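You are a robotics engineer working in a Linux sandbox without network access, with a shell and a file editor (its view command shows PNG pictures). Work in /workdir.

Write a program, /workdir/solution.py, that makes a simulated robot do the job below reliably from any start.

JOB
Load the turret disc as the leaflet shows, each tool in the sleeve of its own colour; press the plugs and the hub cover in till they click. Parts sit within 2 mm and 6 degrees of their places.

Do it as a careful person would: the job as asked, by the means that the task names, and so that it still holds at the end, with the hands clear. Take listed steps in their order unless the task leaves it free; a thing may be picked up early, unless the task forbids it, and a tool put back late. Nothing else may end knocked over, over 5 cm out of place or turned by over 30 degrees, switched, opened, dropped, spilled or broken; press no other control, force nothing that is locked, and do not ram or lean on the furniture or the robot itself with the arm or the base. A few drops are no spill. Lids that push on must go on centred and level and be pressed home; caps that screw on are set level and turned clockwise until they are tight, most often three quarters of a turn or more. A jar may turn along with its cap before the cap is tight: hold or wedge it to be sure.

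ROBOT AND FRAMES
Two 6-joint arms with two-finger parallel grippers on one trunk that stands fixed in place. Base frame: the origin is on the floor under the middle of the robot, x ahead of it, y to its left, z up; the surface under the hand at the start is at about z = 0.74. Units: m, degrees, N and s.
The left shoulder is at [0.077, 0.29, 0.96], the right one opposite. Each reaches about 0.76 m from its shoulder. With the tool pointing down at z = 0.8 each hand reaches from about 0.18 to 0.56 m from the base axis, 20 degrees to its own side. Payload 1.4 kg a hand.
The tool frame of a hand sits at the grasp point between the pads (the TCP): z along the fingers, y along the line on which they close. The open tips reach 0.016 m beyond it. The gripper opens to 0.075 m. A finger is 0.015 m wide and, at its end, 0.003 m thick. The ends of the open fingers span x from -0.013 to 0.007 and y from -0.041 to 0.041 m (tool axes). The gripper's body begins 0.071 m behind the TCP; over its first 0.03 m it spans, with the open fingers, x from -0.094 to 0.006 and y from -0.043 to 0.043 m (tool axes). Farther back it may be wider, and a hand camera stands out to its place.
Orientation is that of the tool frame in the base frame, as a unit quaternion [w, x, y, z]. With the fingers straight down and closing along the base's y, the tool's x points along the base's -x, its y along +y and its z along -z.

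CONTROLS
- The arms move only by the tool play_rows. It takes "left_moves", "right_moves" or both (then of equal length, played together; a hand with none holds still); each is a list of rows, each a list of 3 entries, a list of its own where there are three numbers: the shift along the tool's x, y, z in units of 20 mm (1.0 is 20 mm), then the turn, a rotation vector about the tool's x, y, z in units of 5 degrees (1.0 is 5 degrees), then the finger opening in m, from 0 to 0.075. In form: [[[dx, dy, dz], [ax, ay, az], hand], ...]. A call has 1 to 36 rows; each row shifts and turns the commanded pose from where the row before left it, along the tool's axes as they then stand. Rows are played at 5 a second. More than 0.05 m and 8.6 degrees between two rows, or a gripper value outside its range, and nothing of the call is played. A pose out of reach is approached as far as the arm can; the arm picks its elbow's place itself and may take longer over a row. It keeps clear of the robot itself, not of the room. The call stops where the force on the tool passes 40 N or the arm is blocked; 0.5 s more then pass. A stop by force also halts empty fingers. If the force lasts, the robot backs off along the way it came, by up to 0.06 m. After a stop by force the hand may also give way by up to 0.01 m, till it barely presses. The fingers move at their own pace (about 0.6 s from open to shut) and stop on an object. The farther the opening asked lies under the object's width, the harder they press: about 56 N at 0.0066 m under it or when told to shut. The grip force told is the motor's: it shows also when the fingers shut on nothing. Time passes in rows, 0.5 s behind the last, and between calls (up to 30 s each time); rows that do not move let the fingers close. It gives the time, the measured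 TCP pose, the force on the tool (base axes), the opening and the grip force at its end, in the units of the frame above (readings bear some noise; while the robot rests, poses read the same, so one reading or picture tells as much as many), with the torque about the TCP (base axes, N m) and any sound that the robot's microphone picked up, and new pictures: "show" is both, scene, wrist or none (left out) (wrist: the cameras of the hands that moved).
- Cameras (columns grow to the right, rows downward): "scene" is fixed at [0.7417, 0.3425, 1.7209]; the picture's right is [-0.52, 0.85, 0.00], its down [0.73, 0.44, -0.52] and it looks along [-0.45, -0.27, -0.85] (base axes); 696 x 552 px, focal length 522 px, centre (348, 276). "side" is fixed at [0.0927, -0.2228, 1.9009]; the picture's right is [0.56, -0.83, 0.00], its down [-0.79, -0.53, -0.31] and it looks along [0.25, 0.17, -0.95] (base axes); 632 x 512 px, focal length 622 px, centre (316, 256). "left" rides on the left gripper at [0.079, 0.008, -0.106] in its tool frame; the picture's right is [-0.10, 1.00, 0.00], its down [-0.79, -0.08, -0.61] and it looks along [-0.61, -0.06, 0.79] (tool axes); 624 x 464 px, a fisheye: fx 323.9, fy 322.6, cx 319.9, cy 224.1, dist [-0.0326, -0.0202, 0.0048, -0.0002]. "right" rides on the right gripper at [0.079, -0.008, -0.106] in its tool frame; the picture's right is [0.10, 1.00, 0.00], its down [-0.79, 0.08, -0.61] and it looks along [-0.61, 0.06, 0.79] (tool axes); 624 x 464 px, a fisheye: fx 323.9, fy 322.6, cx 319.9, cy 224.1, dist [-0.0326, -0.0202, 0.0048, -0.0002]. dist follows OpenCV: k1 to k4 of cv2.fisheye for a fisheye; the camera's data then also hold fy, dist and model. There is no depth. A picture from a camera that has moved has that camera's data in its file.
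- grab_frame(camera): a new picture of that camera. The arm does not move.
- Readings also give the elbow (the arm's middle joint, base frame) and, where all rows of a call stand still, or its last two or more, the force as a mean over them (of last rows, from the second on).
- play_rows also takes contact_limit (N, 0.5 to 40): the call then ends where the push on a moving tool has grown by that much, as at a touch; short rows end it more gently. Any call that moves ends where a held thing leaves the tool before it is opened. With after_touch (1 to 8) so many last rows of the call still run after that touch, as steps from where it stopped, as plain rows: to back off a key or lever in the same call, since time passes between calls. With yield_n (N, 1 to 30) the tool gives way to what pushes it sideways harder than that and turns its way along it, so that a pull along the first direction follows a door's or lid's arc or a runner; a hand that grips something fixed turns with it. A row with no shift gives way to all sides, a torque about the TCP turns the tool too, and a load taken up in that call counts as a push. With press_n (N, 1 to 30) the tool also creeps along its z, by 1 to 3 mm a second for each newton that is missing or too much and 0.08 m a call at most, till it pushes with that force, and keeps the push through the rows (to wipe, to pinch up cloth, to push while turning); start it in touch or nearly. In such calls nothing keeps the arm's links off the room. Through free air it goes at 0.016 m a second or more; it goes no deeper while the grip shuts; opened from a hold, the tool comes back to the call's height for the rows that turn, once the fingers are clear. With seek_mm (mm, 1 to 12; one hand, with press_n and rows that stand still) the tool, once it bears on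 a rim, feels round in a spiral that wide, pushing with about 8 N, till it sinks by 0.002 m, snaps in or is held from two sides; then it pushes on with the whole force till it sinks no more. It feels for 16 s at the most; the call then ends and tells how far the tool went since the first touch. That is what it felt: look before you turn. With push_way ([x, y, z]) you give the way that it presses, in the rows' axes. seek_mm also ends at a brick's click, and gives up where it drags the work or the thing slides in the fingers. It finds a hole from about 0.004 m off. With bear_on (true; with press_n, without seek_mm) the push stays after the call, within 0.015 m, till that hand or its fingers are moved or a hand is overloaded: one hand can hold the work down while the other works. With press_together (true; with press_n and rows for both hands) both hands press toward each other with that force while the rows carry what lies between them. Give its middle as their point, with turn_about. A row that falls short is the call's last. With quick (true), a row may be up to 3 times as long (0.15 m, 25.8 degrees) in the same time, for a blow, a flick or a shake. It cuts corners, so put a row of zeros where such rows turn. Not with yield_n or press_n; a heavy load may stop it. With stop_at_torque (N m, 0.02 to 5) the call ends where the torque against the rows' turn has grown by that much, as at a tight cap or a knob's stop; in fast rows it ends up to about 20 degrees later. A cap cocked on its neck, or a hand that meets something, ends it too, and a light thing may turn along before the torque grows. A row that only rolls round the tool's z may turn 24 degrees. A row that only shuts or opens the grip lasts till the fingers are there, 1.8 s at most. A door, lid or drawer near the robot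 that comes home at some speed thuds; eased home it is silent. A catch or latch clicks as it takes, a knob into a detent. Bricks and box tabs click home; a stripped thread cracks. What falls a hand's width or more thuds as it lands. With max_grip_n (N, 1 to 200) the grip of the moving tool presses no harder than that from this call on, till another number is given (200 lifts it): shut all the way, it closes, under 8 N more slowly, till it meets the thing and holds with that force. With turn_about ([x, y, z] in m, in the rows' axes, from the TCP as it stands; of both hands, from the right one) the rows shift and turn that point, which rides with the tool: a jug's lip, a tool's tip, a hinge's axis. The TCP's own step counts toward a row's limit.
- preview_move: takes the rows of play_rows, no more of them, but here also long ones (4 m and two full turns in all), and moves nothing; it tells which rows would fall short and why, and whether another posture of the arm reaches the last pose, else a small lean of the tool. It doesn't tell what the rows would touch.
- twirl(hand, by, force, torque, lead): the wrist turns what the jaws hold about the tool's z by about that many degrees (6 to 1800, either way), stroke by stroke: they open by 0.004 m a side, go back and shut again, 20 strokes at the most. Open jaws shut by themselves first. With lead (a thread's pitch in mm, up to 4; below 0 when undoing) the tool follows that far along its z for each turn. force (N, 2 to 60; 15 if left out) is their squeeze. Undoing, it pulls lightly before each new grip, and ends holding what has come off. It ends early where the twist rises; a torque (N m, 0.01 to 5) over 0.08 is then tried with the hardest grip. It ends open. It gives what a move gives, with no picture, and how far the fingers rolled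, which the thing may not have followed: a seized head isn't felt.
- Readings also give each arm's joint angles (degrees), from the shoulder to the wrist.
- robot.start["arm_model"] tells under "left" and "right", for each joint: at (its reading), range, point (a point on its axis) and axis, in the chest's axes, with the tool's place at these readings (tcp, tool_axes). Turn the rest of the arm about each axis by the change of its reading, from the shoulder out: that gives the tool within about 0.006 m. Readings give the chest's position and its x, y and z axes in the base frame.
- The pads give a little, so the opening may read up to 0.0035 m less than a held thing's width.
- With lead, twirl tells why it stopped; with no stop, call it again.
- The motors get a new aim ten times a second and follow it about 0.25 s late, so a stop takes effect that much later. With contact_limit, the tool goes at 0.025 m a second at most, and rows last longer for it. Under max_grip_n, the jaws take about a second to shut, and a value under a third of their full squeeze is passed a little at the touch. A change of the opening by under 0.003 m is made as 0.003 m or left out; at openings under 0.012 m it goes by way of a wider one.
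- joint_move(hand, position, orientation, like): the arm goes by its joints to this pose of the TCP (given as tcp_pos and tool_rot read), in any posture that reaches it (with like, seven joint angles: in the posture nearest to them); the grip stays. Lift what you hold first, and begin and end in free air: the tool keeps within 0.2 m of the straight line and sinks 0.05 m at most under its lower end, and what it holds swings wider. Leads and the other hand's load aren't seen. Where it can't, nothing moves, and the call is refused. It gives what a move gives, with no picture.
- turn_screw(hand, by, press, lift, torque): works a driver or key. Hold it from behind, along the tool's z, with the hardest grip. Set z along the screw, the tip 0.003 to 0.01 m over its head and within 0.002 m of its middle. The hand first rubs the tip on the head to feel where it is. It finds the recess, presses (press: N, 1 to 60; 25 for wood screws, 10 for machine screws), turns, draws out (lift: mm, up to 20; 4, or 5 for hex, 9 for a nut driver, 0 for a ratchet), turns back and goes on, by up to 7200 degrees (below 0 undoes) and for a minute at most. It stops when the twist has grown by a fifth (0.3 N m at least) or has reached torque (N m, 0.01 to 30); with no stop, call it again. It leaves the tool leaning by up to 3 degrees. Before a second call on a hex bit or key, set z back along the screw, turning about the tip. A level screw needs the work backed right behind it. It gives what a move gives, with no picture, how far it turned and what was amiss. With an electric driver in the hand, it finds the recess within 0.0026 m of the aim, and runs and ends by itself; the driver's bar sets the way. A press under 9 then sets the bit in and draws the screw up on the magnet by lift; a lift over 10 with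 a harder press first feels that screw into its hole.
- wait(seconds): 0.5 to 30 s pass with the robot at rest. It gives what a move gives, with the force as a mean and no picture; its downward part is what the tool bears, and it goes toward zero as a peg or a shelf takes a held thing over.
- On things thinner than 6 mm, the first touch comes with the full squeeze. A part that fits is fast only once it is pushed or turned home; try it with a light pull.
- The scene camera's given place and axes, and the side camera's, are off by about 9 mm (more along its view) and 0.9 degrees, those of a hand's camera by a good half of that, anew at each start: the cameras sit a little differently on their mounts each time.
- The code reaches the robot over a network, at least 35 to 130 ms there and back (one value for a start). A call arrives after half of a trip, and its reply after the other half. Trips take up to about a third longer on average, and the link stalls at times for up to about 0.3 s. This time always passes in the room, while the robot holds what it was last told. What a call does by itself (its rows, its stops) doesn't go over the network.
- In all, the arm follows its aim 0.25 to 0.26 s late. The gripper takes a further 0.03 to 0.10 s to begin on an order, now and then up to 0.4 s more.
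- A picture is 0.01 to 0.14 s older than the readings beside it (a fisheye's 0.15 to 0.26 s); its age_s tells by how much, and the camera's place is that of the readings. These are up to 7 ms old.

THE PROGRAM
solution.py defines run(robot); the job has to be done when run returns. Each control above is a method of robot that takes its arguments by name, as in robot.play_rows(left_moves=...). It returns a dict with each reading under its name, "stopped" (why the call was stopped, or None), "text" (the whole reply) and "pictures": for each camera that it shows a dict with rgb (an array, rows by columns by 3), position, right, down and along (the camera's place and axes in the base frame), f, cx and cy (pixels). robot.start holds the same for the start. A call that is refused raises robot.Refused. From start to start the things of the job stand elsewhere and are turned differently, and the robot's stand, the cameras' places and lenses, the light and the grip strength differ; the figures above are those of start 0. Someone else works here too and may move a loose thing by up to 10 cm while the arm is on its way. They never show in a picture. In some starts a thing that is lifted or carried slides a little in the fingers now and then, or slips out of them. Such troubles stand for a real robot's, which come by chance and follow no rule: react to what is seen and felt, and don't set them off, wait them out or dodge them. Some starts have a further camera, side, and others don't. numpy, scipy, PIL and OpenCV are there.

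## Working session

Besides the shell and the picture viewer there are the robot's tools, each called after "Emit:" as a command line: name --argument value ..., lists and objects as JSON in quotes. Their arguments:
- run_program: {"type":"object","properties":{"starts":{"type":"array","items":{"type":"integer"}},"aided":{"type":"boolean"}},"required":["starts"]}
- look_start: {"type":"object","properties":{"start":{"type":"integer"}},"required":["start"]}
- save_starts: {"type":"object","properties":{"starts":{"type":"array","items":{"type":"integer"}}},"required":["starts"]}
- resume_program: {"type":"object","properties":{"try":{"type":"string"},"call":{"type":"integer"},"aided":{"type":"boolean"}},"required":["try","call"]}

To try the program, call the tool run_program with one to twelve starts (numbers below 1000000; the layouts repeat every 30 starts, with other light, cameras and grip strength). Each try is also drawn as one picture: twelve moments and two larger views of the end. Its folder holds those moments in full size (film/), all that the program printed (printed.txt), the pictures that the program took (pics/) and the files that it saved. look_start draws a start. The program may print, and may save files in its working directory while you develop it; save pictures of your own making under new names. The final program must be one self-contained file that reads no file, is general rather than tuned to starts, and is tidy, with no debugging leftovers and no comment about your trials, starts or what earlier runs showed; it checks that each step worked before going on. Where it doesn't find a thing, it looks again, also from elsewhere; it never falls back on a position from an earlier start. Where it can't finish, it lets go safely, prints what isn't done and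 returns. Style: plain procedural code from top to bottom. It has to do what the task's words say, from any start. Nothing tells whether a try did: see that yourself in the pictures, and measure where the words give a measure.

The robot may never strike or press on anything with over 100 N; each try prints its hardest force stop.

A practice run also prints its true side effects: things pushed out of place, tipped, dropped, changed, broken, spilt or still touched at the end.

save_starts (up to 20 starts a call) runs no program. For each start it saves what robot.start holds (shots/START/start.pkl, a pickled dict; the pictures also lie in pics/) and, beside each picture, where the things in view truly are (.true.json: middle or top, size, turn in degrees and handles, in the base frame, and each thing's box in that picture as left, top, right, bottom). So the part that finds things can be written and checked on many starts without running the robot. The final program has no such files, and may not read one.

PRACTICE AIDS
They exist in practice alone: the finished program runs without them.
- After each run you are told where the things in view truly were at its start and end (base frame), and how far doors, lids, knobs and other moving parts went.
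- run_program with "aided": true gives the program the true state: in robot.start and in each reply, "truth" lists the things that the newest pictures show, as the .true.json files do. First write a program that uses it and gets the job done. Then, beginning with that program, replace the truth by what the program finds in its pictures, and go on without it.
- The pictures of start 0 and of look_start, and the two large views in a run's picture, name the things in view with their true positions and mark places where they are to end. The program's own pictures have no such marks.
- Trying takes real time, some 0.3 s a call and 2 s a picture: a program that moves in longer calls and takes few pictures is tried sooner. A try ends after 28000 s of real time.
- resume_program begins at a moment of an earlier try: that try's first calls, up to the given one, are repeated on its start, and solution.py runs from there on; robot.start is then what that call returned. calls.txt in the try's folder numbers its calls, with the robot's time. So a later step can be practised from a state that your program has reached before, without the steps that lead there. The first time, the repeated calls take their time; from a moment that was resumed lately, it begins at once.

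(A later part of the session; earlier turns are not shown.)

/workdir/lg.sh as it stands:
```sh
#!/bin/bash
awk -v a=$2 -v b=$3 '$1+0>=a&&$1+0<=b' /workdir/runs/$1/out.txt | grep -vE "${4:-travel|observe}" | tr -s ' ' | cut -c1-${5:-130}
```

View /workdir/v/m.png

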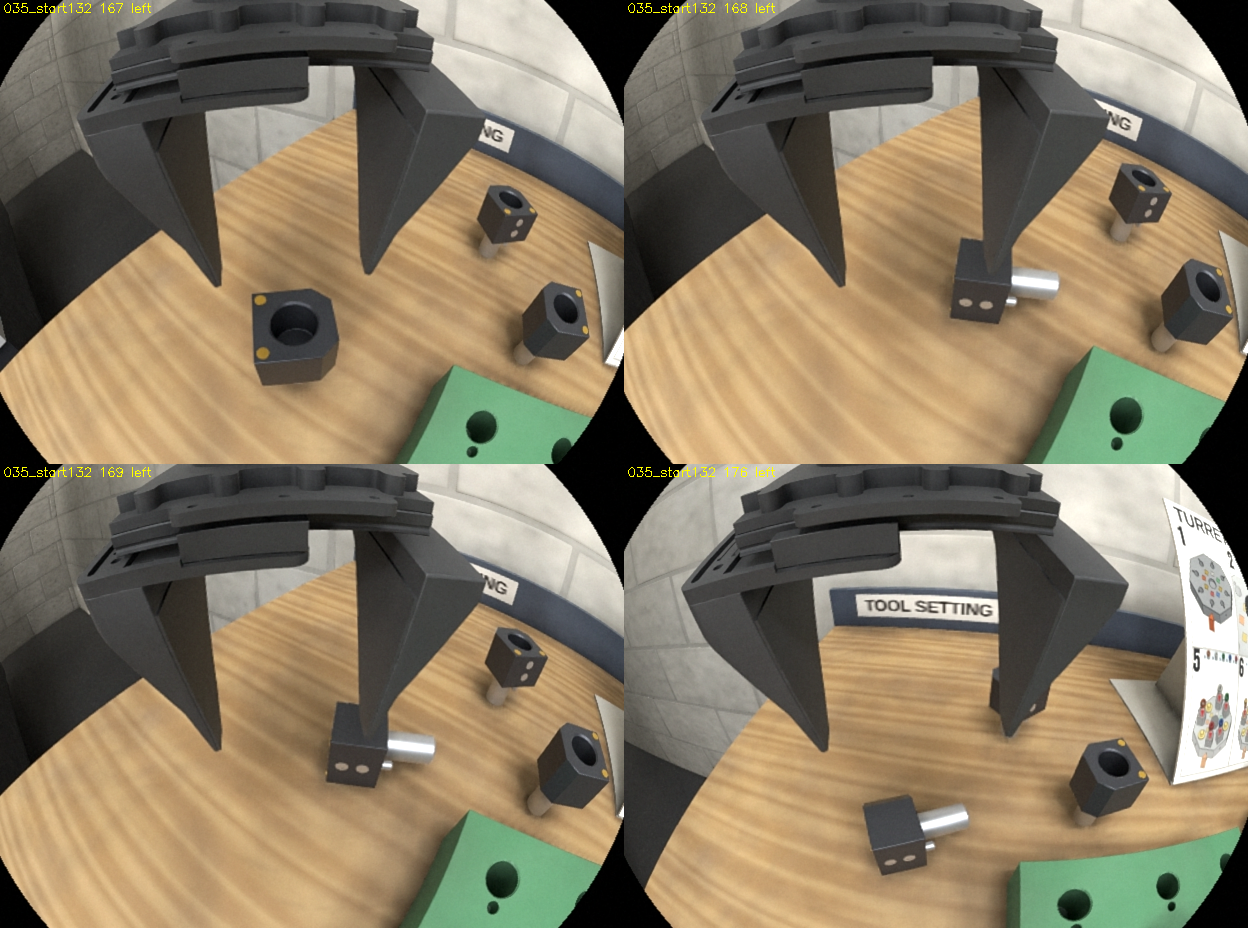

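```bash
cd /workdir && ./lg.sh 035_start137 98 186 'travel|observe' 150
```

```text
 98 seated? (1.3 0.0 -0.7) [-0.3 2.0 0.0] 0.80 0.87
 98 STEP 3 plug 7 sim 208 real 344 cpu 39
 100 PLAN plug 7 right c5.1 lean32 j456 -56,-13,-22>-90,0,0 gap8 at (617.1 -74.8 740.1)
 102 confirm plug (-0.0 -0.1 -0.0) 0.89 0.85 seen 0.65
 103 confirm plug (0.2 -0.1 -0.0) 0.83 0.70 seen 0.61
 105 down (0.2 -0.5 0.7)
 106 shut (0.7 0.3 1.1) width 20.3
 109 grip (-0.6 0.4 0.7) [0.2 -2.2 -0.1] 1.02 
 111 grip (0.2 0.3 -0.6) [0.1 1.4 -0.1] 1.03 
 115 dip (-1.0 0.2 3.5) (1.5 0.6 -2.6)
 116 push (-1.9 -0.9 -11.4)
 117 press 14 (-2.7 -1.4 -1.9) False
 118 press 22 (-6.3 -3.0 -4.8) False
 119 ! None right hand out of reach, approached as far as the arm can: row 4 (row 4: the arm would meet the robot's body; short by 0.01 m and 2.0 degr
 120 press 30 (-8.5 -3.8 -9.0) False
 121 ! None right hand out of reach, approached as far as the arm can: row 12 (row 12: the arm would meet the robot's body; short by 0.012 m and 3.0 d
 122 press 38 (-8.6 -3.1 -8.7) False
 123 ! None right hand out of reach, approached as far as the arm can: row 12 (row 12: the arm would meet the robot's body; short by 0.013 m and 3.0 d
 124 press 46 (-9.4 -2.2 -8.6) False
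 127 grip (-1.0 0.5 1.2) [0.1 -0.0 -0.1] 1.02 
 129 grip (-0.2 0.2 -0.2) [0.2 1.8 -0.1] 1.05 
 133 dip (-0.2 0.6 4.3) (0.8 1.2 -5.4)
 134 press 14 (-3.0 -0.2 -1.5) False
 135 press 22 (-6.9 -2.5 -6.3) False
 136 ! None right hand out of reach, approached as far as the arm can: row 3 (row 3: the arm would meet the robot's body; short by 0.006 m and 1.0 deg
 137 press 30 (-9.4 -1.7 -8.1) False
 138 ! None right hand out of reach, approached as far as the arm can: row 11 (row 11: the arm would meet the robot's body; short by 0.005 m and 1.0 d
 139 press 38 (-9.1 -1.7 -8.2) False
 140 ! None right hand out of reach, approached as far as the arm can: row 11 (row 11: the arm would meet the robot's body; short by 0.009 m and 2.0 d
 141 press 46 (-8.4 -2.1 -8.2) False
 144 grip (-1.4 0.1 1.5) [-0.1 0.8 0.1] 0.78 
 146 grip (-0.1 -0.0 -0.1) [0.0 0.0 -0.0] 0.63 
 152 confirm plug (-0.3 -0.3 0.0) 0.79 0.81 seen 0.31
 152 LOST plug
 159 found plug (598.9 -197.9 740.0) tilt 0 rating 1.68 share 0.82 
 159 missing []
 162 PLAN plug 7 right c1.8 lean20 j456 -49,0,2>-72,0,0 gap8 at (598.9 -197.9 740.0)
 163 confirm plug (0.4 0.0 -0.0) 0.89 0.82 seen 0.81
 164 confirm plug (0.5 0.1 -0.1) 0.86 0.73 seen 0.67
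 168 down (-0.0 0.3 4.0)
 172 shut (-1.0 -0.3 -0.6) width 20.3
 175 grip (-0.1 0.2 -0.3) [-0.1 -0.3 0.0] 1.09 
 177 grip (-0.1 0.1 -0.3) [0.1 0.0 -0.0] 1.07 
 178 dip (-0.3 -0.1 5.1) (0.8 0.7 -2.5)
 179 push (-1.4 0.5 -11.3)
 180 press 14 (-1.0 0.1 -0.5) False
 181 press 22 (-4.4 -0.7 -2.6) False
 182 ! None heard: snap
 182 press 30 (-7.7 -2.6 -8.2) True
 185 seated? (1.3 0.3 -0.3) [-0.7 1.8 -0.0] 0.82 0.87
 185 STEP 4 holder 4 sim 375 real 487 cpu 44
```

```bash
cd /workdir && ./lg.sh 035_start131 123 150 'travel|observe' 150;  ./lg.sh 035_start131 341 360 'travel' 150; ./lg.sh 035_start135 415 432 'travel' 150; ./lg.sh 035_start139 407 425 'travel' 150
```

```text
 123 seated? (0.2 -1.1 -0.5) [1.7 0.4 -0.0] 0.78 0.87
 123 STEP 4 holder 4 sim 264 real 382 cpu 40
 127 PLAN holder 4 right c5.9 lean32 j456 -30,-31,-65>-58,-16,-23 gap8 at (379.2 152.4 740.6)
 128 confirm holder (0.4 -0.2 -0.1) 0.72 0.74 seen 0.90
 129 confirm holder (0.4 -0.2 -0.1) 0.73 0.76 seen 0.90
 133 down (0.3 0.9 4.7)
 136 shut (-1.5 -2.4 -6.2) width 59.5
 141 PLAN holder 4 left c6.3 lean8 j456 -58,-3,-48>-58,3,7 gap8 at (347.9 363.9 740.8) STAGED (310.0 100.0)
 142 confirm holder (0.2 -0.2 -0.0) 0.60 0.80 seen 0.86
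 143 confirm holder (0.1 -0.1 -0.1) 0.69 0.79 seen 0.85
 146 down (1.8 -0.0 3.9)
 148 shut (0.5 -0.2 -0.7) width 43.9
 341 observe (0.1 -0.4 0.6) [0.2 -0.1 0.0] 0.77 833
 341 seated? (-0.2 -0.1 -0.3) [0.2 0.0 -0.0] 0.78 0.86
 341 STEP 11 blue sleeve 1 sim 664 real 765 cpu 75
 343 PLAN blue sleeve 1 right c1.6 lean20 j456 -49,-3,-1>-59,0,3 gap8 at (589.0 -409.2 740.0)
 345 observe (1.6 0.2 -1.4) [-0.3 0.3 0.2] 0.58 252
 345 confirm blue sleeve (-0.3 0.3 -0.0) 0.77 0.79 seen 1.68
 346 observe (-0.5 0.2 0.0) [0.1 -0.1 -0.0] 0.56 258
 346 confirm blue sleeve (-0.3 0.0 -0.0) 0.71 0.73 seen 1.56
 349 down (-0.4 -0.8 2.3)
 352 shut (-2.6 1.0 -5.6) width 47.6
 355 PLAN blue sleeve 1 right c1.7 lean14 j456 -34,-2,-1>-51,0,3 gap8 at (588.4 -408.8 740.0)
 357 observe (2.0 0.8 -1.4) [-0.3 0.5 0.3] 0.59 259
 357 confirm blue sleeve (0.0 0.0 -0.0) 0.75 0.79 seen 1.72
 358 observe (-0.1 0.5 -0.3) [-0.0 -0.1 -0.1] 0.55 276
 358 confirm blue sleeve (-0.0 0.0 -0.0) 0.70 0.72 seen 1.69
 360 down (-1.4 -0.6 -0.2)
 415 observe (1.6 1.0 3.8) [0.3 -0.4 -0.0] 0.78 682
 415 seated? (-0.5 -0.2 0.7) [0.0 -0.6 -0.0] 0.62 0.38
 415 STEP 15 orange tool 6 sim 753 real 871 cpu 74
 418 PLAN orange tool 6 left c4.7 lean14 j456 -38,5,23>-52,-1,-4 gap8 at (512.5 58.5 740.2)
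 419 observe (-0.9 -0.1 0.2) [0.1 0.3 -0.2] 0.70 472
 419 confirm orange tool HIDDEN
 420 observe (0.8 0.5 -0.1) [-0.1 -0.3 0.1] 0.67 465
 420 confirm orange tool HIDDEN
 423 down (0.6 -1.2 5.5)
 426 shut (-2.8 0.5 -4.6) width 43.3
 429 PLAN orange tool 6 left c6.7 lean14 j456 -40,1,9>-52,-1,-4 gap8 at (512.5 58.5 740.2)
 431 observe (-0.7 0.9 -0.3) [0.2 0.1 0.0] 0.68 528
 431 confirm orange tool HIDDEN
 432 observe (0.8 -0.2 0.2) [-0.1 -0.2 -0.0] 0.64 499
 432 confirm orange tool HIDDEN
 407 observe (-0.3 0.2 -0.4) [0.0 -0.0 0.0] 0.75 752
 407 seated? (-0.5 0.1 0.1) [0.2 -0.0 0.0] 0.75 0.86
 407 STEP 13 red sleeve 0 sim 757 real 857 cpu 88
 409 PLAN red sleeve 0 right c0.9 lean14 j456 -36,-2,-4>-58,-1,-2 gap8 at (548.4 -504.5 740.0)
 411 observe (0.4 -1.7 -0.5) [0.0 -0.2 -0.1] 0.56 140
 411 confirm red sleeve (-0.0 0.1 -0.0) 0.84 0.75 seen 1.66
 412 observe (-0.2 1.5 -0.5) [0.1 -0.4 0.4] 0.50 151
 412 confirm red sleeve (0.1 -0.0 -0.1) 0.83 0.68 seen 1.74
 414 down (-0.7 -0.7 4.1)
 416 shut (-3.1 -0.0 -6.3) width 47.5
 419 PLAN red sleeve 0 right c0.9 lean14 j456 -36,0,10>-57,-1,-2 gap8 at (548.5 -504.4 739.9)
 421 observe (0.1 -0.1 -1.6) [0.3 -0.2 0.4] 0.55 119
 421 confirm red sleeve (0.0 -0.0 -0.0) 0.85 0.76 seen 1.66
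 422 observe (0.6 -0.5 1.5) [-0.2 -0.2 -0.4] 0.53 182
 422 confirm red sleeve (0.2 -0.1 -0.1) 0.84 0.69 seen 1.74
```

```bash
cd /workdir && ./lg.sh 035_start141 105 190 'travel|observe' 150 | head -50; export OMP_NUM_THREADS=1 OPENBLAS_NUM_THREADS=1; python st.py '03[45]_*'
```

```text
 105 seated? (0.5 1.0 -0.9) [-1.7 0.8 0.0] 0.82 0.88
 105 STEP 3 plug 7 sim 230 real 379 cpu 50
 105 in the way [] 
 105 PLAN plug 7 NONE
 109 SHOVE left c89.2 way90 lean46 j3-6 -53,-67,-27,44 tip(-0.0 -30.0 7.8) at (619.3 -8.9 753.9)
 110 confirm plug (-0.3 0.5 -0.0) 0.76 0.81 seen 0.28
 111 confirm plug HIDDEN
 115 down (3.2 -1.2 8.4)
 119 shoved (-8.0 28.9 -5.6)
 120 shoved (-8.8 29.5 -5.9)
 120 LOST plug
 127 found plug (607.3 20.2 740.0) tilt 0 rating 1.43 share 0.81 
 127 missing []
 127 in the way [] 
 127 PLAN plug 7 NONE
 130 SHOVE left c67.3 way135 lean41 j3-6 -48,-63,-23,-28 tip(19.1 -19.1 10.8) at (607.3 20.2 753.9)
 131 confirm plug HIDDEN
 132 confirm plug (-0.2 0.1 -0.1) 0.71 0.75 seen 0.57
 133 down (0.1 -1.4 -0.4)
 135 shoved (-25.4 20.8 -3.4)
 136 shoved (-20.6 19.4 -0.1)
 136 LOST plug
 143 found plug (586.0 41.3 740.0) tilt 0 rating 1.48 share 0.78 
 143 missing []
 146 in the way [] left c16.5 lean38 j456 -53,-31,-50>-110,4,5 gap4 at (586.0 41.3 740.0) STAGED (290.0 0.0)
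 146 PLAN plug 7 left c16.5 lean38 j456 -53,-31,-50>-110,4,5 gap4 at (586.0 41.3 740.0) STAGED (290.0 0.0)
 147 confirm plug (-0.5 -0.1 0.0) 0.88 0.81 seen 0.64
 148 confirm plug (-0.2 0.6 -0.0) 0.75 0.72 seen 0.57
 149 down (2.7 -1.0 4.4)
 153 shut (-0.9 2.3 -0.8) width 20.5
 153 way out (10.0 0.0 2.0)
 157 grip (0.1 0.2 -0.3) [-0.3 -1.6 0.2] 0.93 
 159 grip (-1.1 0.4 2.2) [0.0 -0.9 -0.1] 0.95 
 166 confirm plug (-1.5 1.2 0.0) 0.81 0.74 seen 0.59
 168 PLAN plug 7 left c0.4 lean8 j456 -59,0,4>-38,0,6 gap8 at (290.9 -0.9 740.0)
 170 confirm plug (-3.2 2.7 -0.0) 0.89 0.82 seen 0.85
 171 confirm plug (-0.1 -0.1 -0.0) 0.87 0.78 seen 0.74
 173 down (0.2 0.0 1.2)
 174 shut (0.0 0.2 1.0) width 20.5
 177 grip (0.8 0.2 -1.7) [0.3 1.4 -0.0] 1.04 
 179 grip (-0.2 0.2 -0.6) [-0.1 2.5 0.0] 1.08 
 183 dip (0.4 0.4 4.2) (1.2 -0.9 -1.1)
 184 push (-0.0 1.5 -11.3)
 185 press 14 (0.5 1.3 -0.7) False
 186 ! None heard: snap | stops so far: 1
 186 press 22 (0.5 1.3 -3.3) True
 189 seated? (0.7 -0.2 0.8) [0.9 0.5 0.0] 0.80 0.85
 189 STEP 4 holder 4 sim 442 real 585 cpu 96
press 120 22,30,30,10 | 121 22,30,22,22 | 122 22,30,30,46 | 123 22,22,38,30 | 124 14,22,30,30 | 125 14,22,14,22 | 126 14,22,30,22 | 127 22,22,22,14 | 128 22,46,22,30 | 129 14,22,30,30 | 130 30,22,22,22 | 131 14,30,14,14 | 132 22,22,30,22 | 133 14,22,22,22 | 134 22,14,22,30 | 135 22,30,22,30 | 136 14,22,30,22 | 137 30,22,30,30 | 138 22,30,30,30 | 139 30,22,22,30 | 140 22,14,10,14 | 141 14,22,38,22
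cover 22 [(1, 22)]
plug 66 [(1, 49), (2, 13), (3, 4)]
holder 110 [(1, 107), (2, 3)]
white sleeve 21 [(1, 20), (2, 1)]
green sleeve 21 [(1, 21)]
blue sleeve 21 [(1, 21)]
orange sleeve 21 [(1, 19), (2, 1), (3, 1)]
red sleeve 21 [(1, 21)]
white tool 21 [(1, 11), (2, 8), (3, 2)]
orange tool 21 [(1, 19), (2, 1), (3, 1)]
green tool 21 [(1, 21)]
red tool 21 [(1, 20), (2, 1)]
blue tool 21 [(1, 20), (3, 1)]
slips {'green sleeve': 1, 'holder': 4, 'white sleeve': 1}
[]
cover          max|off| [1.2 0.7 0.9 1.2 1.2 0. ] min share 0.75 col 0.53
plug           max|off| [1.6 1.5 1.2 1.8 2.  0. ] min share 0.76 col 0.68
holder         max|off| [1.  0.7 1.5 0.7 1.3 0.8] min share 0.67 col 0.39
white sleeve   max|off| [0.5 0.5 0.9 0.4 0.6 0. ] min share 0.63 col 0.62
green sleeve   max|off| [0.5 0.3 0.8 0.3 0.4 0. ] min share 0.66 col 0.71
blue sleeve    max|off| [0.4 0.5 0.9 0.7 0.4 0. ] min share 0.68 col 0.53
orange sleeve  max|off| [0.5 0.4 0.5 0.4 0.4 0. ] min share 0.69 col 0.61
red sleeve     max|off| [0.4 0.3 0.7 0.3 0.4 0. ] min share 0.68 col 0.85
white tool     max|off| [0.7 0.8 1.8 0.7 0.9 0. ] min share 0.42 col -0.04
orange tool    max|off| [0.4 0.4 0.9 0.4 0.6 0. ] min share 0.66 col 0.44
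green tool     max|off| [0.4 0.4 1.1 0.6 0.8 0. ] min share 0.65 col 0.03
red tool       max|off| [0.3 0.3 1.1 0.3 0.3 0. ] min share 0.55 col -0.01
blue tool      max|off| [0.4 0.6 0.9 0.4 0.3 0. ] min share 0.59 col 0.40
```

```bash
cd /workdir && cat src/c_shapes.py src/d_vision.py
```

```text
# ---------------------------------------------------------------- shapes (sizes in mm, origin at the foot)

TABLE = 0.74
# Red, green and blue once the wood is balanced, then the spreads of saturation, hue and brightness.
PALETTE = dict(any=(95, 90, 82, 0, 0.35, 0.8), wood=(128, 104, 75, 0.12, 0.025, 0.4), grey=(118, 119, 120, 0, 0.025, 0.25),
               steel=(86, 81, 69, 1.0, 0.09, 0.45), dark=(45, 44, 43, 0, 0.045, 0.36), black=(20, 20, 21, 0, 0.06, 0.5),
               red=(140, 50, 44, 0.25, 0.07, 0.4), blue=(48, 84, 155, 0.22, 0.06, 0.4), green=(50, 122, 65, 0.2, 0.05, 0.4),
               white=(165, 162, 156, 0.6, 0.025, 0.28), orange=(155, 78, 29, 0.25, 0.07, 0.4), yellow=(155, 127, 28, 0.22, 0.04, 0.4),
               gold=(130, 100, 36, 0.3, 0.05, 0.45), rack=(70, 105, 77, 0.12, 0.035, 0.35), paper=(168, 165, 158, 0, 0.04, 0.35),
               cream=(140, 133, 120, 0.6, 0.025, 0.33), fluted=(42, 41, 41, 0, 0.045, 0.4))
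COLOURS = tuple(PALETTE)
LABELS = ("red", "blue", "yellow", "green", "white", "yellow", "orange", "yellow")
STATIONS = pose([0, 0, 0.06]) @ spin(2, np.pi + np.arange(8) * np.pi / 4) @ pose([0.085, 0, 0])
SEAT_HEIGHTS = dict(cover=-0.008, plug=-0.012, holder=-0.036, sleeve=0.008, tool=0.0065)
SHANKS = dict(white=16, orange=20, green=14, red=10, blue=12)
SOCKETS = dict(holder=("holder rack", [(x, y, 6) for x in (-36.3, 36.3) for y in (-74.5, 0, 74.5)]),
               sleeve=("tool rack", [(-29, y, 12) for y in range(-110, 110, 54)]),
               tool=("tool rack", [(31, y, 4) for y in range(-110, 110, 54)]))


def solid(colour, corners, spacing=3.0):
    """A convex solid: its planes, and short pieces of its edges with the two faces that meet there."""
    hull = ConvexHull(np.array(corners) / 1000)
    facet, corner = np.nonzero(hull.neighbors > np.arange(len(hull.neighbors))[:, None])
    faces = hull.equations[np.stack([facet, hull.neighbors[facet, corner]], 1), :3]
    a, b = (hull.points[hull.simplices[facet, (corner + k) % 3]] for k in (1, 2))
    count = np.maximum(1, np.round(np.linalg.norm(b - a, axis=1) * 1000 / spacing)).astype(int)
    count *= (faces[:, 0] * faces[:, 1]).sum(1) < 0.99999
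    edge = np.repeat(np.arange(len(count)), count)
    piece = (b - a)[edge] / count[edge, None]
    middle = (hull.min_bound + hull.max_bound) / 2
    return dict(colour=COLOURS.index(colour), corners=hull.points, planes=np.unique(hull.equations.round(7), axis=0),
                middle=middle, radius=np.linalg.norm(hull.points - middle, axis=1).max(), volume=hull.volume, pieces=piece, faces=faces[edge],
                points=a[edge] + piece * (np.arange(len(edge)) - (np.cumsum(count) - count)[edge] + 0.5)[:, None])


def turned(colour, *profile, at=(0, 0)):
    """A round solid from pairs of diameter and height."""
    sides = 32 if profile[0][0] > 18 else 16
    return solid(colour, np.concatenate([ring(sides) * across / 2 * (1 + 3.3 / sides ** 2) + [*at, z] for across, z in profile]))


def rod(colour, across, low, high, at=(0, 0)):
    return turned(colour, (across, low), (across, high), at=at)


def prism(colour, outline, low, high, spacing=3.0):
    return solid(colour, [(x, y, z) for x, y, *_ in outline for z in (low, high)], spacing)


def block(colour, x, y, z, spacing=3.0):
    return prism(colour, [(a, b) for a in x for b in y], *z, spacing)


def spot(colour, across, z, at=(0, 0)):
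    return rod(colour, across, z - 0.5, z + 0.05, at)


def shape(*solids, unmarked=("any", "steel", "black")):
    """Solids that belong together. The unmarked colours are left out when the shape is searched for."""
    whole = {key: np.concatenate([s[key] for s in solids]) for key in ("corners", "points", "pieces", "faces")}
    middle = (whole["corners"].min(0) + whole["corners"].max(0)) / 2
    return dict(whole, solids=solids, middle=middle, radius=np.linalg.norm(whole["corners"] - middle, axis=1).max(),
                unmarked=unmarked, area=sum(s["radius"] ** 2 * 2 for s in solids if COLOURS[s["colour"]] not in unmarked),
                balance=np.average([s["middle"] for s in solids], 0, [s["volume"] for s in solids]),
                middles=np.array([s["middle"] for s in solids]), radii=np.array([s["radius"] for s in solids]))


def make_shapes():
    """The shapes of the things on the table, by name."""
    shapes = {}
    places, outline = STATIONS[:, :2, 3] * 1000, ring(8, np.pi / 8) * 127.3
    shapes["disc"] = shape(
        prism("steel", outline, 18, 59.9, 6), prism("grey", outline, 59.5, 60, 6), rod("dark", 150, 0, 18), spot("any", 40.7, 60),
        *[block(colour, (x - 8.6, x + 9.3), (y - 8.4, y + 8.4), (59.5, 60.9)) for colour, (x, y) in zip(LABELS, places * 47 / 85)],
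        *[spot("black", 20.2, 60, at) for at in places], *[spot("black", 6, 60, at) for at in places * 1.2],
        unmarked=("any", "steel", "black", "grey", "dark"))
    shapes["table"] = shape(block("wood", (-232, 472), (-650, 650), (-30, 0), 500))
    shapes["platform"] = shape(block("dark", (-200, 165), (-430, 430), (60, 120), 10), *[rod("dark", 100, 120, 260, (60, y)) for y in (-300, 300)])
    shapes["pointer"] = shape(prism("orange", [(-123, 0), (-149.8, 14.4), (-149.8, -14.4)], 0, 52), block("dark", (-140, -70), (-14, 14), (0, 4)))
    shapes["tool rack"] = shape(block("rack", (-56, 56), (-131, 131), (0, 28), 8),
                                *[spot("any", across, 28, at[:2]) for kind, across in (("sleeve", 26), ("tool", 18)) for at in SOCKETS[kind][1]])
    shapes["holder rack"] = shape(block("rack", (-67.7, 67.7), (-107.7, 107.7), (0, 42), 8),
                                  *[spot("black", 21, 42, at[:2]) for at in SOCKETS["holder"][1]])
    shapes["leaflet"] = shape(solid("paper", [(x + back, y, z) for x, z in ((0, 3), (151, 263)) for y in (-210, 210) for back in (0, 3)], 10))
    shapes["cover"] = shape(rod("dark", 39.5, 0, 8), turned("dark", (54, 8), (54, 20), (50, 22)))
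    shapes["plug"] = shape(rod("yellow", 20, 0, 12), rod("yellow", 41.8, 12, 15), turned("yellow", (22, 15), (22, 25.5), (19, 27)))
    shapes["holder"] = shape(
        rod("steel", 20, 0, 36), rod("steel", 5.5, 30, 36, (17, 0)), spot("black", 26, 70),
        prism("dark", [(x, y * side) for x, y in ((21.9, 21.9), (-12.5, 21.9), (-21.9, 12.5)) for side in (1, -1)], 36, 70),
        spot("gold", 6.3, 70, (17, 16.7)), spot("gold", 6.3, 70, (17, -16.7)), unmarked=("steel", "black", "gold"))
    heads = dict(white=[rod("steel", 16, 58, 64), turned("fluted", (24, 64), (27.8, 71), (1, 85))],
                 orange=[rod("steel", 20, 58, 62), turned("gold", (27.5, 62), (27.5, 74.5), (24.5, 76))],
                 green=[rod("steel", 14.2, 58, 99)],
                 red=[turned("steel", (10, 58), (10, 79), (1, 85.5))],
                 blue=[rod("steel", 12, 58, 61.5), turned("gold", (11.3, 61.5), (11.3, 104), (1, 107.5))])
    for colour, shank in SHANKS.items():
        shapes[colour + " sleeve"] = shape(rod("steel", 24.6, 0, 26), rod(colour, 31.8, 26, 36), spot("any", shank + 0.5, 36))
        shapes[colour + " tool"] = shape(rod("steel", shank, 0, 44), rod(colour.replace("white", "cream"), shank + 0.2, 44, 58), *heads[colour])
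    return shapes


def make_finger(side):
    """A finger in the tool's axes, with its pad at y = 0."""
    tip = [(6.3, 0, 15.8), (6.3, 3.1, 15.8), (-3.8, 0, 15.1), (-3.8, 3.1, 15.1), (-9.6, 0, 10.4)]
    waist = [(6.3, 0, -10.2), (6.3, 7.6, -10.2), (-26.2, 0.35, -10.2), (-26.2, 4, -10.2)]
    root = [(6.3, 0, -58.2), (6.3, 27.4, -58.2), (-88.7, 8.4, -58.2), (-88.7, 25, -58.2)]
    return shape(solid("dark", np.array(tip + waist) * [1, side, 1], 1.5), solid("dark", np.array(waist + root) * [1, side, 1]),
                 block("dark", (-90, 6.3), (0, 28 * side), (-72, -58), 50))


SHAPES = make_shapes()
FINGERS = {side: make_finger(side) for side in (1, -1)}
PALM = shape(block("dark", (-94, 7), (-48, 48), (-101, -58), 20), rod("dark", 62, -195, -101, (-44, 0)))


def make_thing(name, place):
    return dict(name=name, kind=name.split()[-1], shape=SHAPES[name], pose=place, done=False)


def room_round(disc):
    """What stands fixed: the table that bears the disc, the robot's platform and the disc's pointer."""
    return [make_thing("table", disc), make_thing("platform", pose([0, 0, TABLE])), make_thing("pointer", disc)]


def gripper(tool, width):
    return [dict(name="finger", shape=FINGERS[side], pose=tool @ pose([0, side * width / 2, 0])) for side in (1, -1)] + [
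        dict(name="palm", shape=PALM, pose=tool)]


def toward(rays, offsets, radii):
    """For each ray and ball, whether the ray meets it."""
    return rays @ offsets.T > np.where((offsets ** 2).sum(-1) > radii ** 2, np.sqrt(np.abs((offsets ** 2).sum(-1) - radii ** 2)), -9)


def trace(eye, rays, things):
    """For rays from one point: how far they go, the colour they meet and the index of the thing."""
    nearness, colour, owner = np.full(len(rays), 0.1), np.zeros(len(rays), int), np.full(len(rays), -1)
    middles = np.array([carry(thing["pose"], thing["shape"]["middle"]) for thing in things])
    meets = toward(rays, middles - eye, np.array([thing["shape"]["radius"] for thing in things]))
    for k in np.nonzero(meets.any(0))[0]:
        form, place, chosen = things[k]["shape"], things[k]["pose"], np.nonzero(meets[:, k])[0]
        start, ways = (eye - place[:3, 3]) @ place[:3, :3], rays[chosen] @ place[:3, :3]
        near = toward(ways, form["middles"] - start, form["radii"])
        for j in np.nonzero(near.any(0))[0]:
            planes, index = form["solids"][j]["planes"], chosen[near[:, j]]
            outside = planes[:, :3] @ start + planes[:, 3]
            if outside.max() > 0:
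                crossing = -(planes[:, :3] / (outside[:, None] + 1e-12)) @ ways[near[:, j]].T
                enter = crossing[outside > 0].min(0)
                hit = enter > np.maximum(crossing[outside <= 0].max(0), nearness[index])
                nearness[index[hit]], colour[index[hit]], owner[index[hit]] = enter[hit], form["solids"][j]["colour"], k
    return 1 / nearness, colour, owner


# ---------------------------------------------------------------- pictures

def make_lens(picture):
    """A fisheye's figures, with the ray of each pixel."""
    lens = dict(focal=np.array([picture["f"], picture["fy"]]), centre=np.array([picture["cx"], picture["cy"]]),
                bend=np.r_[picture["dist"][::-1], 1], gain=np.ones(3))
    height, width = picture["rgb"].shape[:2]
    flat = (np.stack(np.meshgrid(np.arange(width), np.arange(height)), -1) - lens["centre"]) / lens["focal"]
    angles = np.linspace(0, 1.45, 300)
    angle = np.interp(np.linalg.norm(flat, axis=2), angles * np.polyval(lens["bend"], angles ** 2), angles)[..., None]
    lens["rays"] = np.concatenate([unit(flat) * np.sin(angle), np.cos(angle)], -1).astype(np.float32)
    lit = cv2.morphologyEx((picture["rgb"].max(2) > 5).astype(np.uint8), cv2.MORPH_CLOSE, np.ones((9, 9)))
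    lens["valid"] = cv2.erode(lit, np.ones((9, 9)), borderValue=0)
    return lens


def pixels(view, points):
    lens, local = view["lens"], (points - view["camera"][:3, 3]) @ view["camera"][:3, :3]
    angle = np.minimum(np.arctan2(np.hypot(local[..., 0], local[..., 1]), local[..., 2]), 1.45)[..., None]
    return unit(local[..., :2]) * angle * np.polyval(lens["bend"], angle ** 2) * lens["focal"] + lens["centre"]


def sample(image, at):
    """A picture's values at pixel places given as rows by columns by 2."""
    return cv2.remap(image, at.astype(np.float32), None, cv2.INTER_LINEAR)


def is_valid(view, at):
    valid = view["lens"]["valid"]
    return valid[np.clip(at[..., 1], 0, valid.shape[0] - 1).astype(int), np.clip(at[..., 0], 0, valid.shape[1] - 1).astype(int)] > 0


def tint(rgb):
    """Two figures for the hue and one for the brightness."""
    logs = np.log(rgb + np.float32(8))
    return np.stack([logs[..., 0] - logs[..., 1], logs[..., 2] - logs[..., 1], (logs[..., 0] + logs[..., 1] + logs[..., 2]) / 3])


TINTS = np.concatenate([tint(np.array(list(PALETTE.values()))[:, :3]), np.array(list(PALETTE.values()))[:, 3:].T]).astype(np.float32)
TRUST = np.array([dict(any=0.4, black=0.4, fluted=0.45, steel=0.6).get(colour, 1.0) for colour in COLOURS])
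TELLING = np.array([dict(any=0, black=0.3, steel=0.3).get(colour, 1.0) for colour in COLOURS])


def likeness(tints, colour):
    """The probability density of tints for a colour (an index, or an array of them)."""
    a, b, bright, saturation, hue, brightness = TINTS[:, colour]
    da, db, noise = tints[0] - a, tints[1] - b, hue ** 2 + 4 * np.exp(-2 * tints[2])
    long = noise + saturation ** 2 * (a * a + b * b)
    miss = (da * da + db * db - (saturation * (da * a + db * b)) ** 2 / long) / noise + ((tints[2] - bright) / brightness) ** 2
    return (1 + miss / 8) ** -5.5 / (np.sqrt(noise * long) * brightness)


def find_edges(view, things, scene, reach):
    """For pieces of the things' visible outlines: the place, the way across in pixels per m, a weight, and the edges seen near by."""
    eye = view["camera"][:3, 3]
    points = np.concatenate([carry(t["pose"], t["shape"]["points"]) for t in things])
    pieces, faces = (np.concatenate([t["shape"][key] @ t["pose"][:3, :3].T for t in things]) for key in ("pieces", "faces"))
    front = np.einsum("nkc,nc->nk", faces, eye - points) > 0
    keep = (front[:, 0] != front[:, 1]) | (front[:, 0] & ((faces[:, 0] * faces[:, 1]).sum(1) < 0.9))
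    keep &= is_valid(view, pixels(view, points))
    points, pieces = points[keep], pieces[keep]
    at, across = pixels(view, points), unit(np.cross(points - eye, pieces))
    along = pixels(view, points + pieces) - at
    normal = unit(along[:, ::-1] * [1, -1])
    scale = ((pixels(view, points + 1e-4 * across) - at) * normal).sum(1)[:, None] / 1e-4 + 1e-6
    rays = points + np.multiply.outer([0, -1.2, 1.2], across / scale) - eye
    far, colour, owner = (x.reshape(3, -1) for x in trace(eye, unit(rays).reshape(-1, 3), things + scene))
    clear, own = far > np.linalg.norm(rays[0], axis=1) - 0.0007, (owner >= 0) & (owner < len(things))
    keep = clear[0] & (clear | own)[1:].all(0) & (colour[1] != colour[2])
    if not keep.any():
        return None
    at, along, normal, colour = at[keep], along[keep], normal[keep], colour[:, keep, None]
    steps = np.arange(-reach - 3, reach + 3.1, 0.5)
    line = at[:, None] + steps[:, None] * normal[:, None]
    profile = sum(sample(view["rgb"], line + k * unit(along)[:, None]).astype(np.float32) for k in (-1, 0, 1)) * view["lens"]["gain"] / 3
    slope = np.linalg.norm(gaussian_filter1d(profile, 1.5, axis=1, order=1), axis=2)
    tints = tint(gaussian_filter1d(profile, 1.0, axis=1))
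    before, after = (likeness(tints, colour[k]) + 0.3 * likeness(tints, 0) for k in (1, 2))
    odds = np.clip(np.log(before / after), -2.5, 2.5)
    change = (odds[:, :-10] + odds[:, 2:-8] - odds[:, 8:-2] - odds[:, 10:]) / 2
    low, peak, high = slope[:, 4:-6], slope[:, 5:-5], slope[:, 6:-4]
    strength = (peak / (1.5 + np.exp(tints[2][:, 5:-5]) / 50)) ** 2
    scores = ((peak >= low) & (peak > high)) * strength / (1 + strength) / (1 + np.exp(1 - change))
    offsets = steps[5:-5] + 0.25 * np.clip((high - low) / np.maximum(2 * peak - low - high, 1e-6), -1, 1)
    best = np.argsort(-scores, axis=1)[:, :4]
    weights = np.minimum(np.linalg.norm(along, axis=1) / 3, 1.5) * TRUST[colour[1:, :, 0]].min(0)
    return points[keep], (across * scale)[keep], weights, np.take_along_axis(offsets, best, 1), np.take_along_axis(scores, best, 1)


def fit(things, views, scene, spread, reach=6, frame=None, blur=0.7):
    """Moves the things as one body till their outlines lie on the pictures' edges.

    spread: how far they may shift and turn in the frame's axes. Returns the share of the outline that was matched,
    the amount matched, and the pictures' information about those six figures."""
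    frame, prior, moved = things[0]["pose"] if frame is None else frame, np.diag(1 / np.square(spread)), np.zeros(6)
    for width in (reach, max(3, 2 * blur), 2 + blur)[:3 if reach > 8 else 2]:
        found = [find_edges(view, things, [t for t in scene + view["hand"] if not any(t is u for u in things)], width) for view in views]
        if not any(found):
            return dict(share=0.0, amount=0.0, information=np.zeros((6, 6)))
        points, across, weights, offsets, scores = (np.concatenate(x) for x in zip(*filter(None, found)))
        across = across @ frame[:3, :3]
        rows, step = np.concatenate([across, np.cross(carry(inverse(frame), points), across)], 1), np.zeros(6)
        for soft in np.geomspace(width / 1.4, blur, 10):
            near = scores * np.exp(-0.5 * ((offsets - (rows @ step)[:, None]) / soft) ** 2)
            matched = weights * near.sum(1) / (near.sum(1) + 0.15)
            weighted = rows.T * matched / max(soft, 1) ** 2
            step = np.linalg.solve(weighted @ rows + prior, weighted @ ((near * offsets).sum(1) / (near.sum(1) + 1e-9)) - prior @ moved)
        for thing in things:
            thing["pose"] = frame @ from_six(step) @ inverse(frame) @ thing["pose"]
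        frame, moved = frame @ from_six(step), moved + step
    return dict(share=matched.sum() / weights.sum(), amount=matched.sum(), information=weighted @ rows)


def support(tints, colour, behind):
    """How much rather the tints are of this colour than of what would show without the thing, from -1 to 1."""
    other = likeness(tints, 0)
    odds = np.clip(np.log((likeness(tints, colour) + 0.1 * other) / (likeness(tints, behind) + 0.5 * other)) / 2, -1, 1)
    return np.where((behind == 0) | (behind == COLOURS.index("paper")), np.minimum(odds, 0.2), odds)


def agreement(thing, views, scene):
    """How well each of the thing's colours shows where it should be seen (-1 to 1), and the area seen in multiples of its own."""
    totals, areas = np.zeros((2, len(COLOURS)))
    for view in views:
        eye, rim = view["camera"][:3, 3], pixels(view, carry(thing["pose"], thing["shape"]["corners"]))
        low, high = np.maximum(rim.min(0), 0).astype(int), np.maximum(rim.max(0) + 1, 0).astype(int)
        stride = int(1 + np.sqrt(np.prod(high - low)) / 50)
        box = slice(low[1], high[1], stride), slice(low[0], high[0], stride)
        valid = view["lens"]["valid"][box] > 0
        rays = view["lens"]["rays"][box][valid] @ view["camera"][:3, :3].T
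        far, colour, owner = trace(eye, rays, [thing])
        behind_far, behind, _ = trace(eye, rays[owner == 0], [t for t in scene + view["hand"] if t is not thing])
        in_front = behind_far > far[owner == 0]
        seen = np.nonzero(owner == 0)[0][in_front]
        weights = (np.minimum(far[seen], 0.3) * stride / view["lens"]["focal"][0]) ** 2
        votes = support(tint(view["rgb"][box][valid][seen] * view["lens"]["gain"]), colour[seen], behind[in_front])
        totals += np.bincount(colour[seen], weights * votes, len(COLOURS))
        areas += np.bincount(colour[seen], weights, len(COLOURS))
    weights = areas ** 0.35 * TELLING
    return weights @ (totals / (areas + 1e-5)) / (weights.sum() + 0.1 * thing["shape"]["area"] ** 0.35), areas.sum() / thing["shape"]["area"]


def make_chart(views, scene, low, high, cell=0.004):
    """A grid over a part of the table, on which the pictures' evidence is gathered when it is asked for."""
    grid = np.stack(np.meshgrid(*[np.arange(a, b, cell) for a, b in zip(low, high)], [0.0], indexing="ij"), -1)[:, :, 0]
    chart = dict(grid=grid, cell=cell, votes={}, layers={}, views=[])
    for view in views:
        rays = view["lens"]["rays"][::2, ::2]
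        far, behind, _ = trace(view["camera"][:3, 3], rays.reshape(-1, 3) @ view["camera"][:3, :3].T, scene + view["hand"])
        far = cv2.erode(far.reshape(rays.shape[:2]).astype(np.float32) * view["lens"]["valid"][::2, ::2], np.ones((3, 3)))
        tints = tint(cv2.blur(view["rgb"], (3, 3))[::2, ::2] * view["lens"]["gain"].astype(np.float32))
        chart["views"].append((view, far, behind.reshape(far.shape).astype(np.uint8), tints))
    return chart


def gather(chart, images, height):
    """The mean of these images, one for each picture, at a height over each cell."""
    points, total, count = (chart["grid"] + height * UP).astype(np.float32), 0, 0.5
    for (view, far, *_), image in zip(chart["views"], images):
        at, away = pixels(view, points), np.linalg.norm(points - view["camera"][:3, 3], axis=2)
        weights = (sample(far, at / 2) > away - 0.003) * np.minimum(1, 0.3 / away) ** 2
        total, count = total + weights * sample(image, at / 2), count + weights
    return (total / count).astype(np.float32)


def layer(chart, colour, height):
    """The mean evidence for a colour at a height over each cell."""
    if colour not in chart["votes"]:
        chart["votes"][colour] = [support(tints, colour, behind) for *_, behind, tints in chart["views"]]
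    if (colour, height) not in chart["layers"]:
        chart["layers"][colour, height] = gather(chart, chart["votes"][colour], height)
    return chart["layers"][colour, height]


def sweep(chart, form, stance, turns, count=30):
    """The likeliest poses for a shape in this stance, from marks just inside and outside its coloured solids."""
    marks = []
    for part in form["solids"]:
        if COLOURS[part["colour"]] not in form["unmarked"]:
            spokes = part["corners"][::max(1, len(part["corners"]) // 16)] - part["middle"]
            half = np.abs(spokes).max(0)
            inset = np.minimum(0.5, 0.005 / half)
            for factor, weight in ((1 - inset, 1.0), (1 + 1.5 * np.minimum(1, 0.005 / half) * [1, 1, 0], -0.4)):
                marks += [(part["colour"], point, weight) for point in carry(stance, part["middle"] + spokes * factor)]
    scores, size = [], chart["grid"].shape[1::-1]
    for turn in turns:
        total = 0
        for colour, point, weight in marks:
            x, y, z = carry(spin(2, turn), point)
            values = layer(chart, colour, round(z / 0.006) * 0.006)
            moved = cv2.warpAffine(values, np.array([[1, 0, -y / chart["cell"]], [0, 1, -x / chart["cell"]]]), size, borderValue=-0.3)
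            total = total + weight * (moved if weight > 0 else np.maximum(moved, 0))
        scores.append(total * 2 / len(marks))
    best, which = np.max(scores, 0), np.argmax(scores, 0)
    peaks = np.argwhere((best == cv2.dilate(best, np.ones((7, 7)))) & (best > 0))
    return [pose(chart["grid"][i, j]) @ spin(2, turns[which[i, j]]) @ stance for i, j in sorted(peaks, key=lambda p: -best[tuple(p)])[:count]]
```

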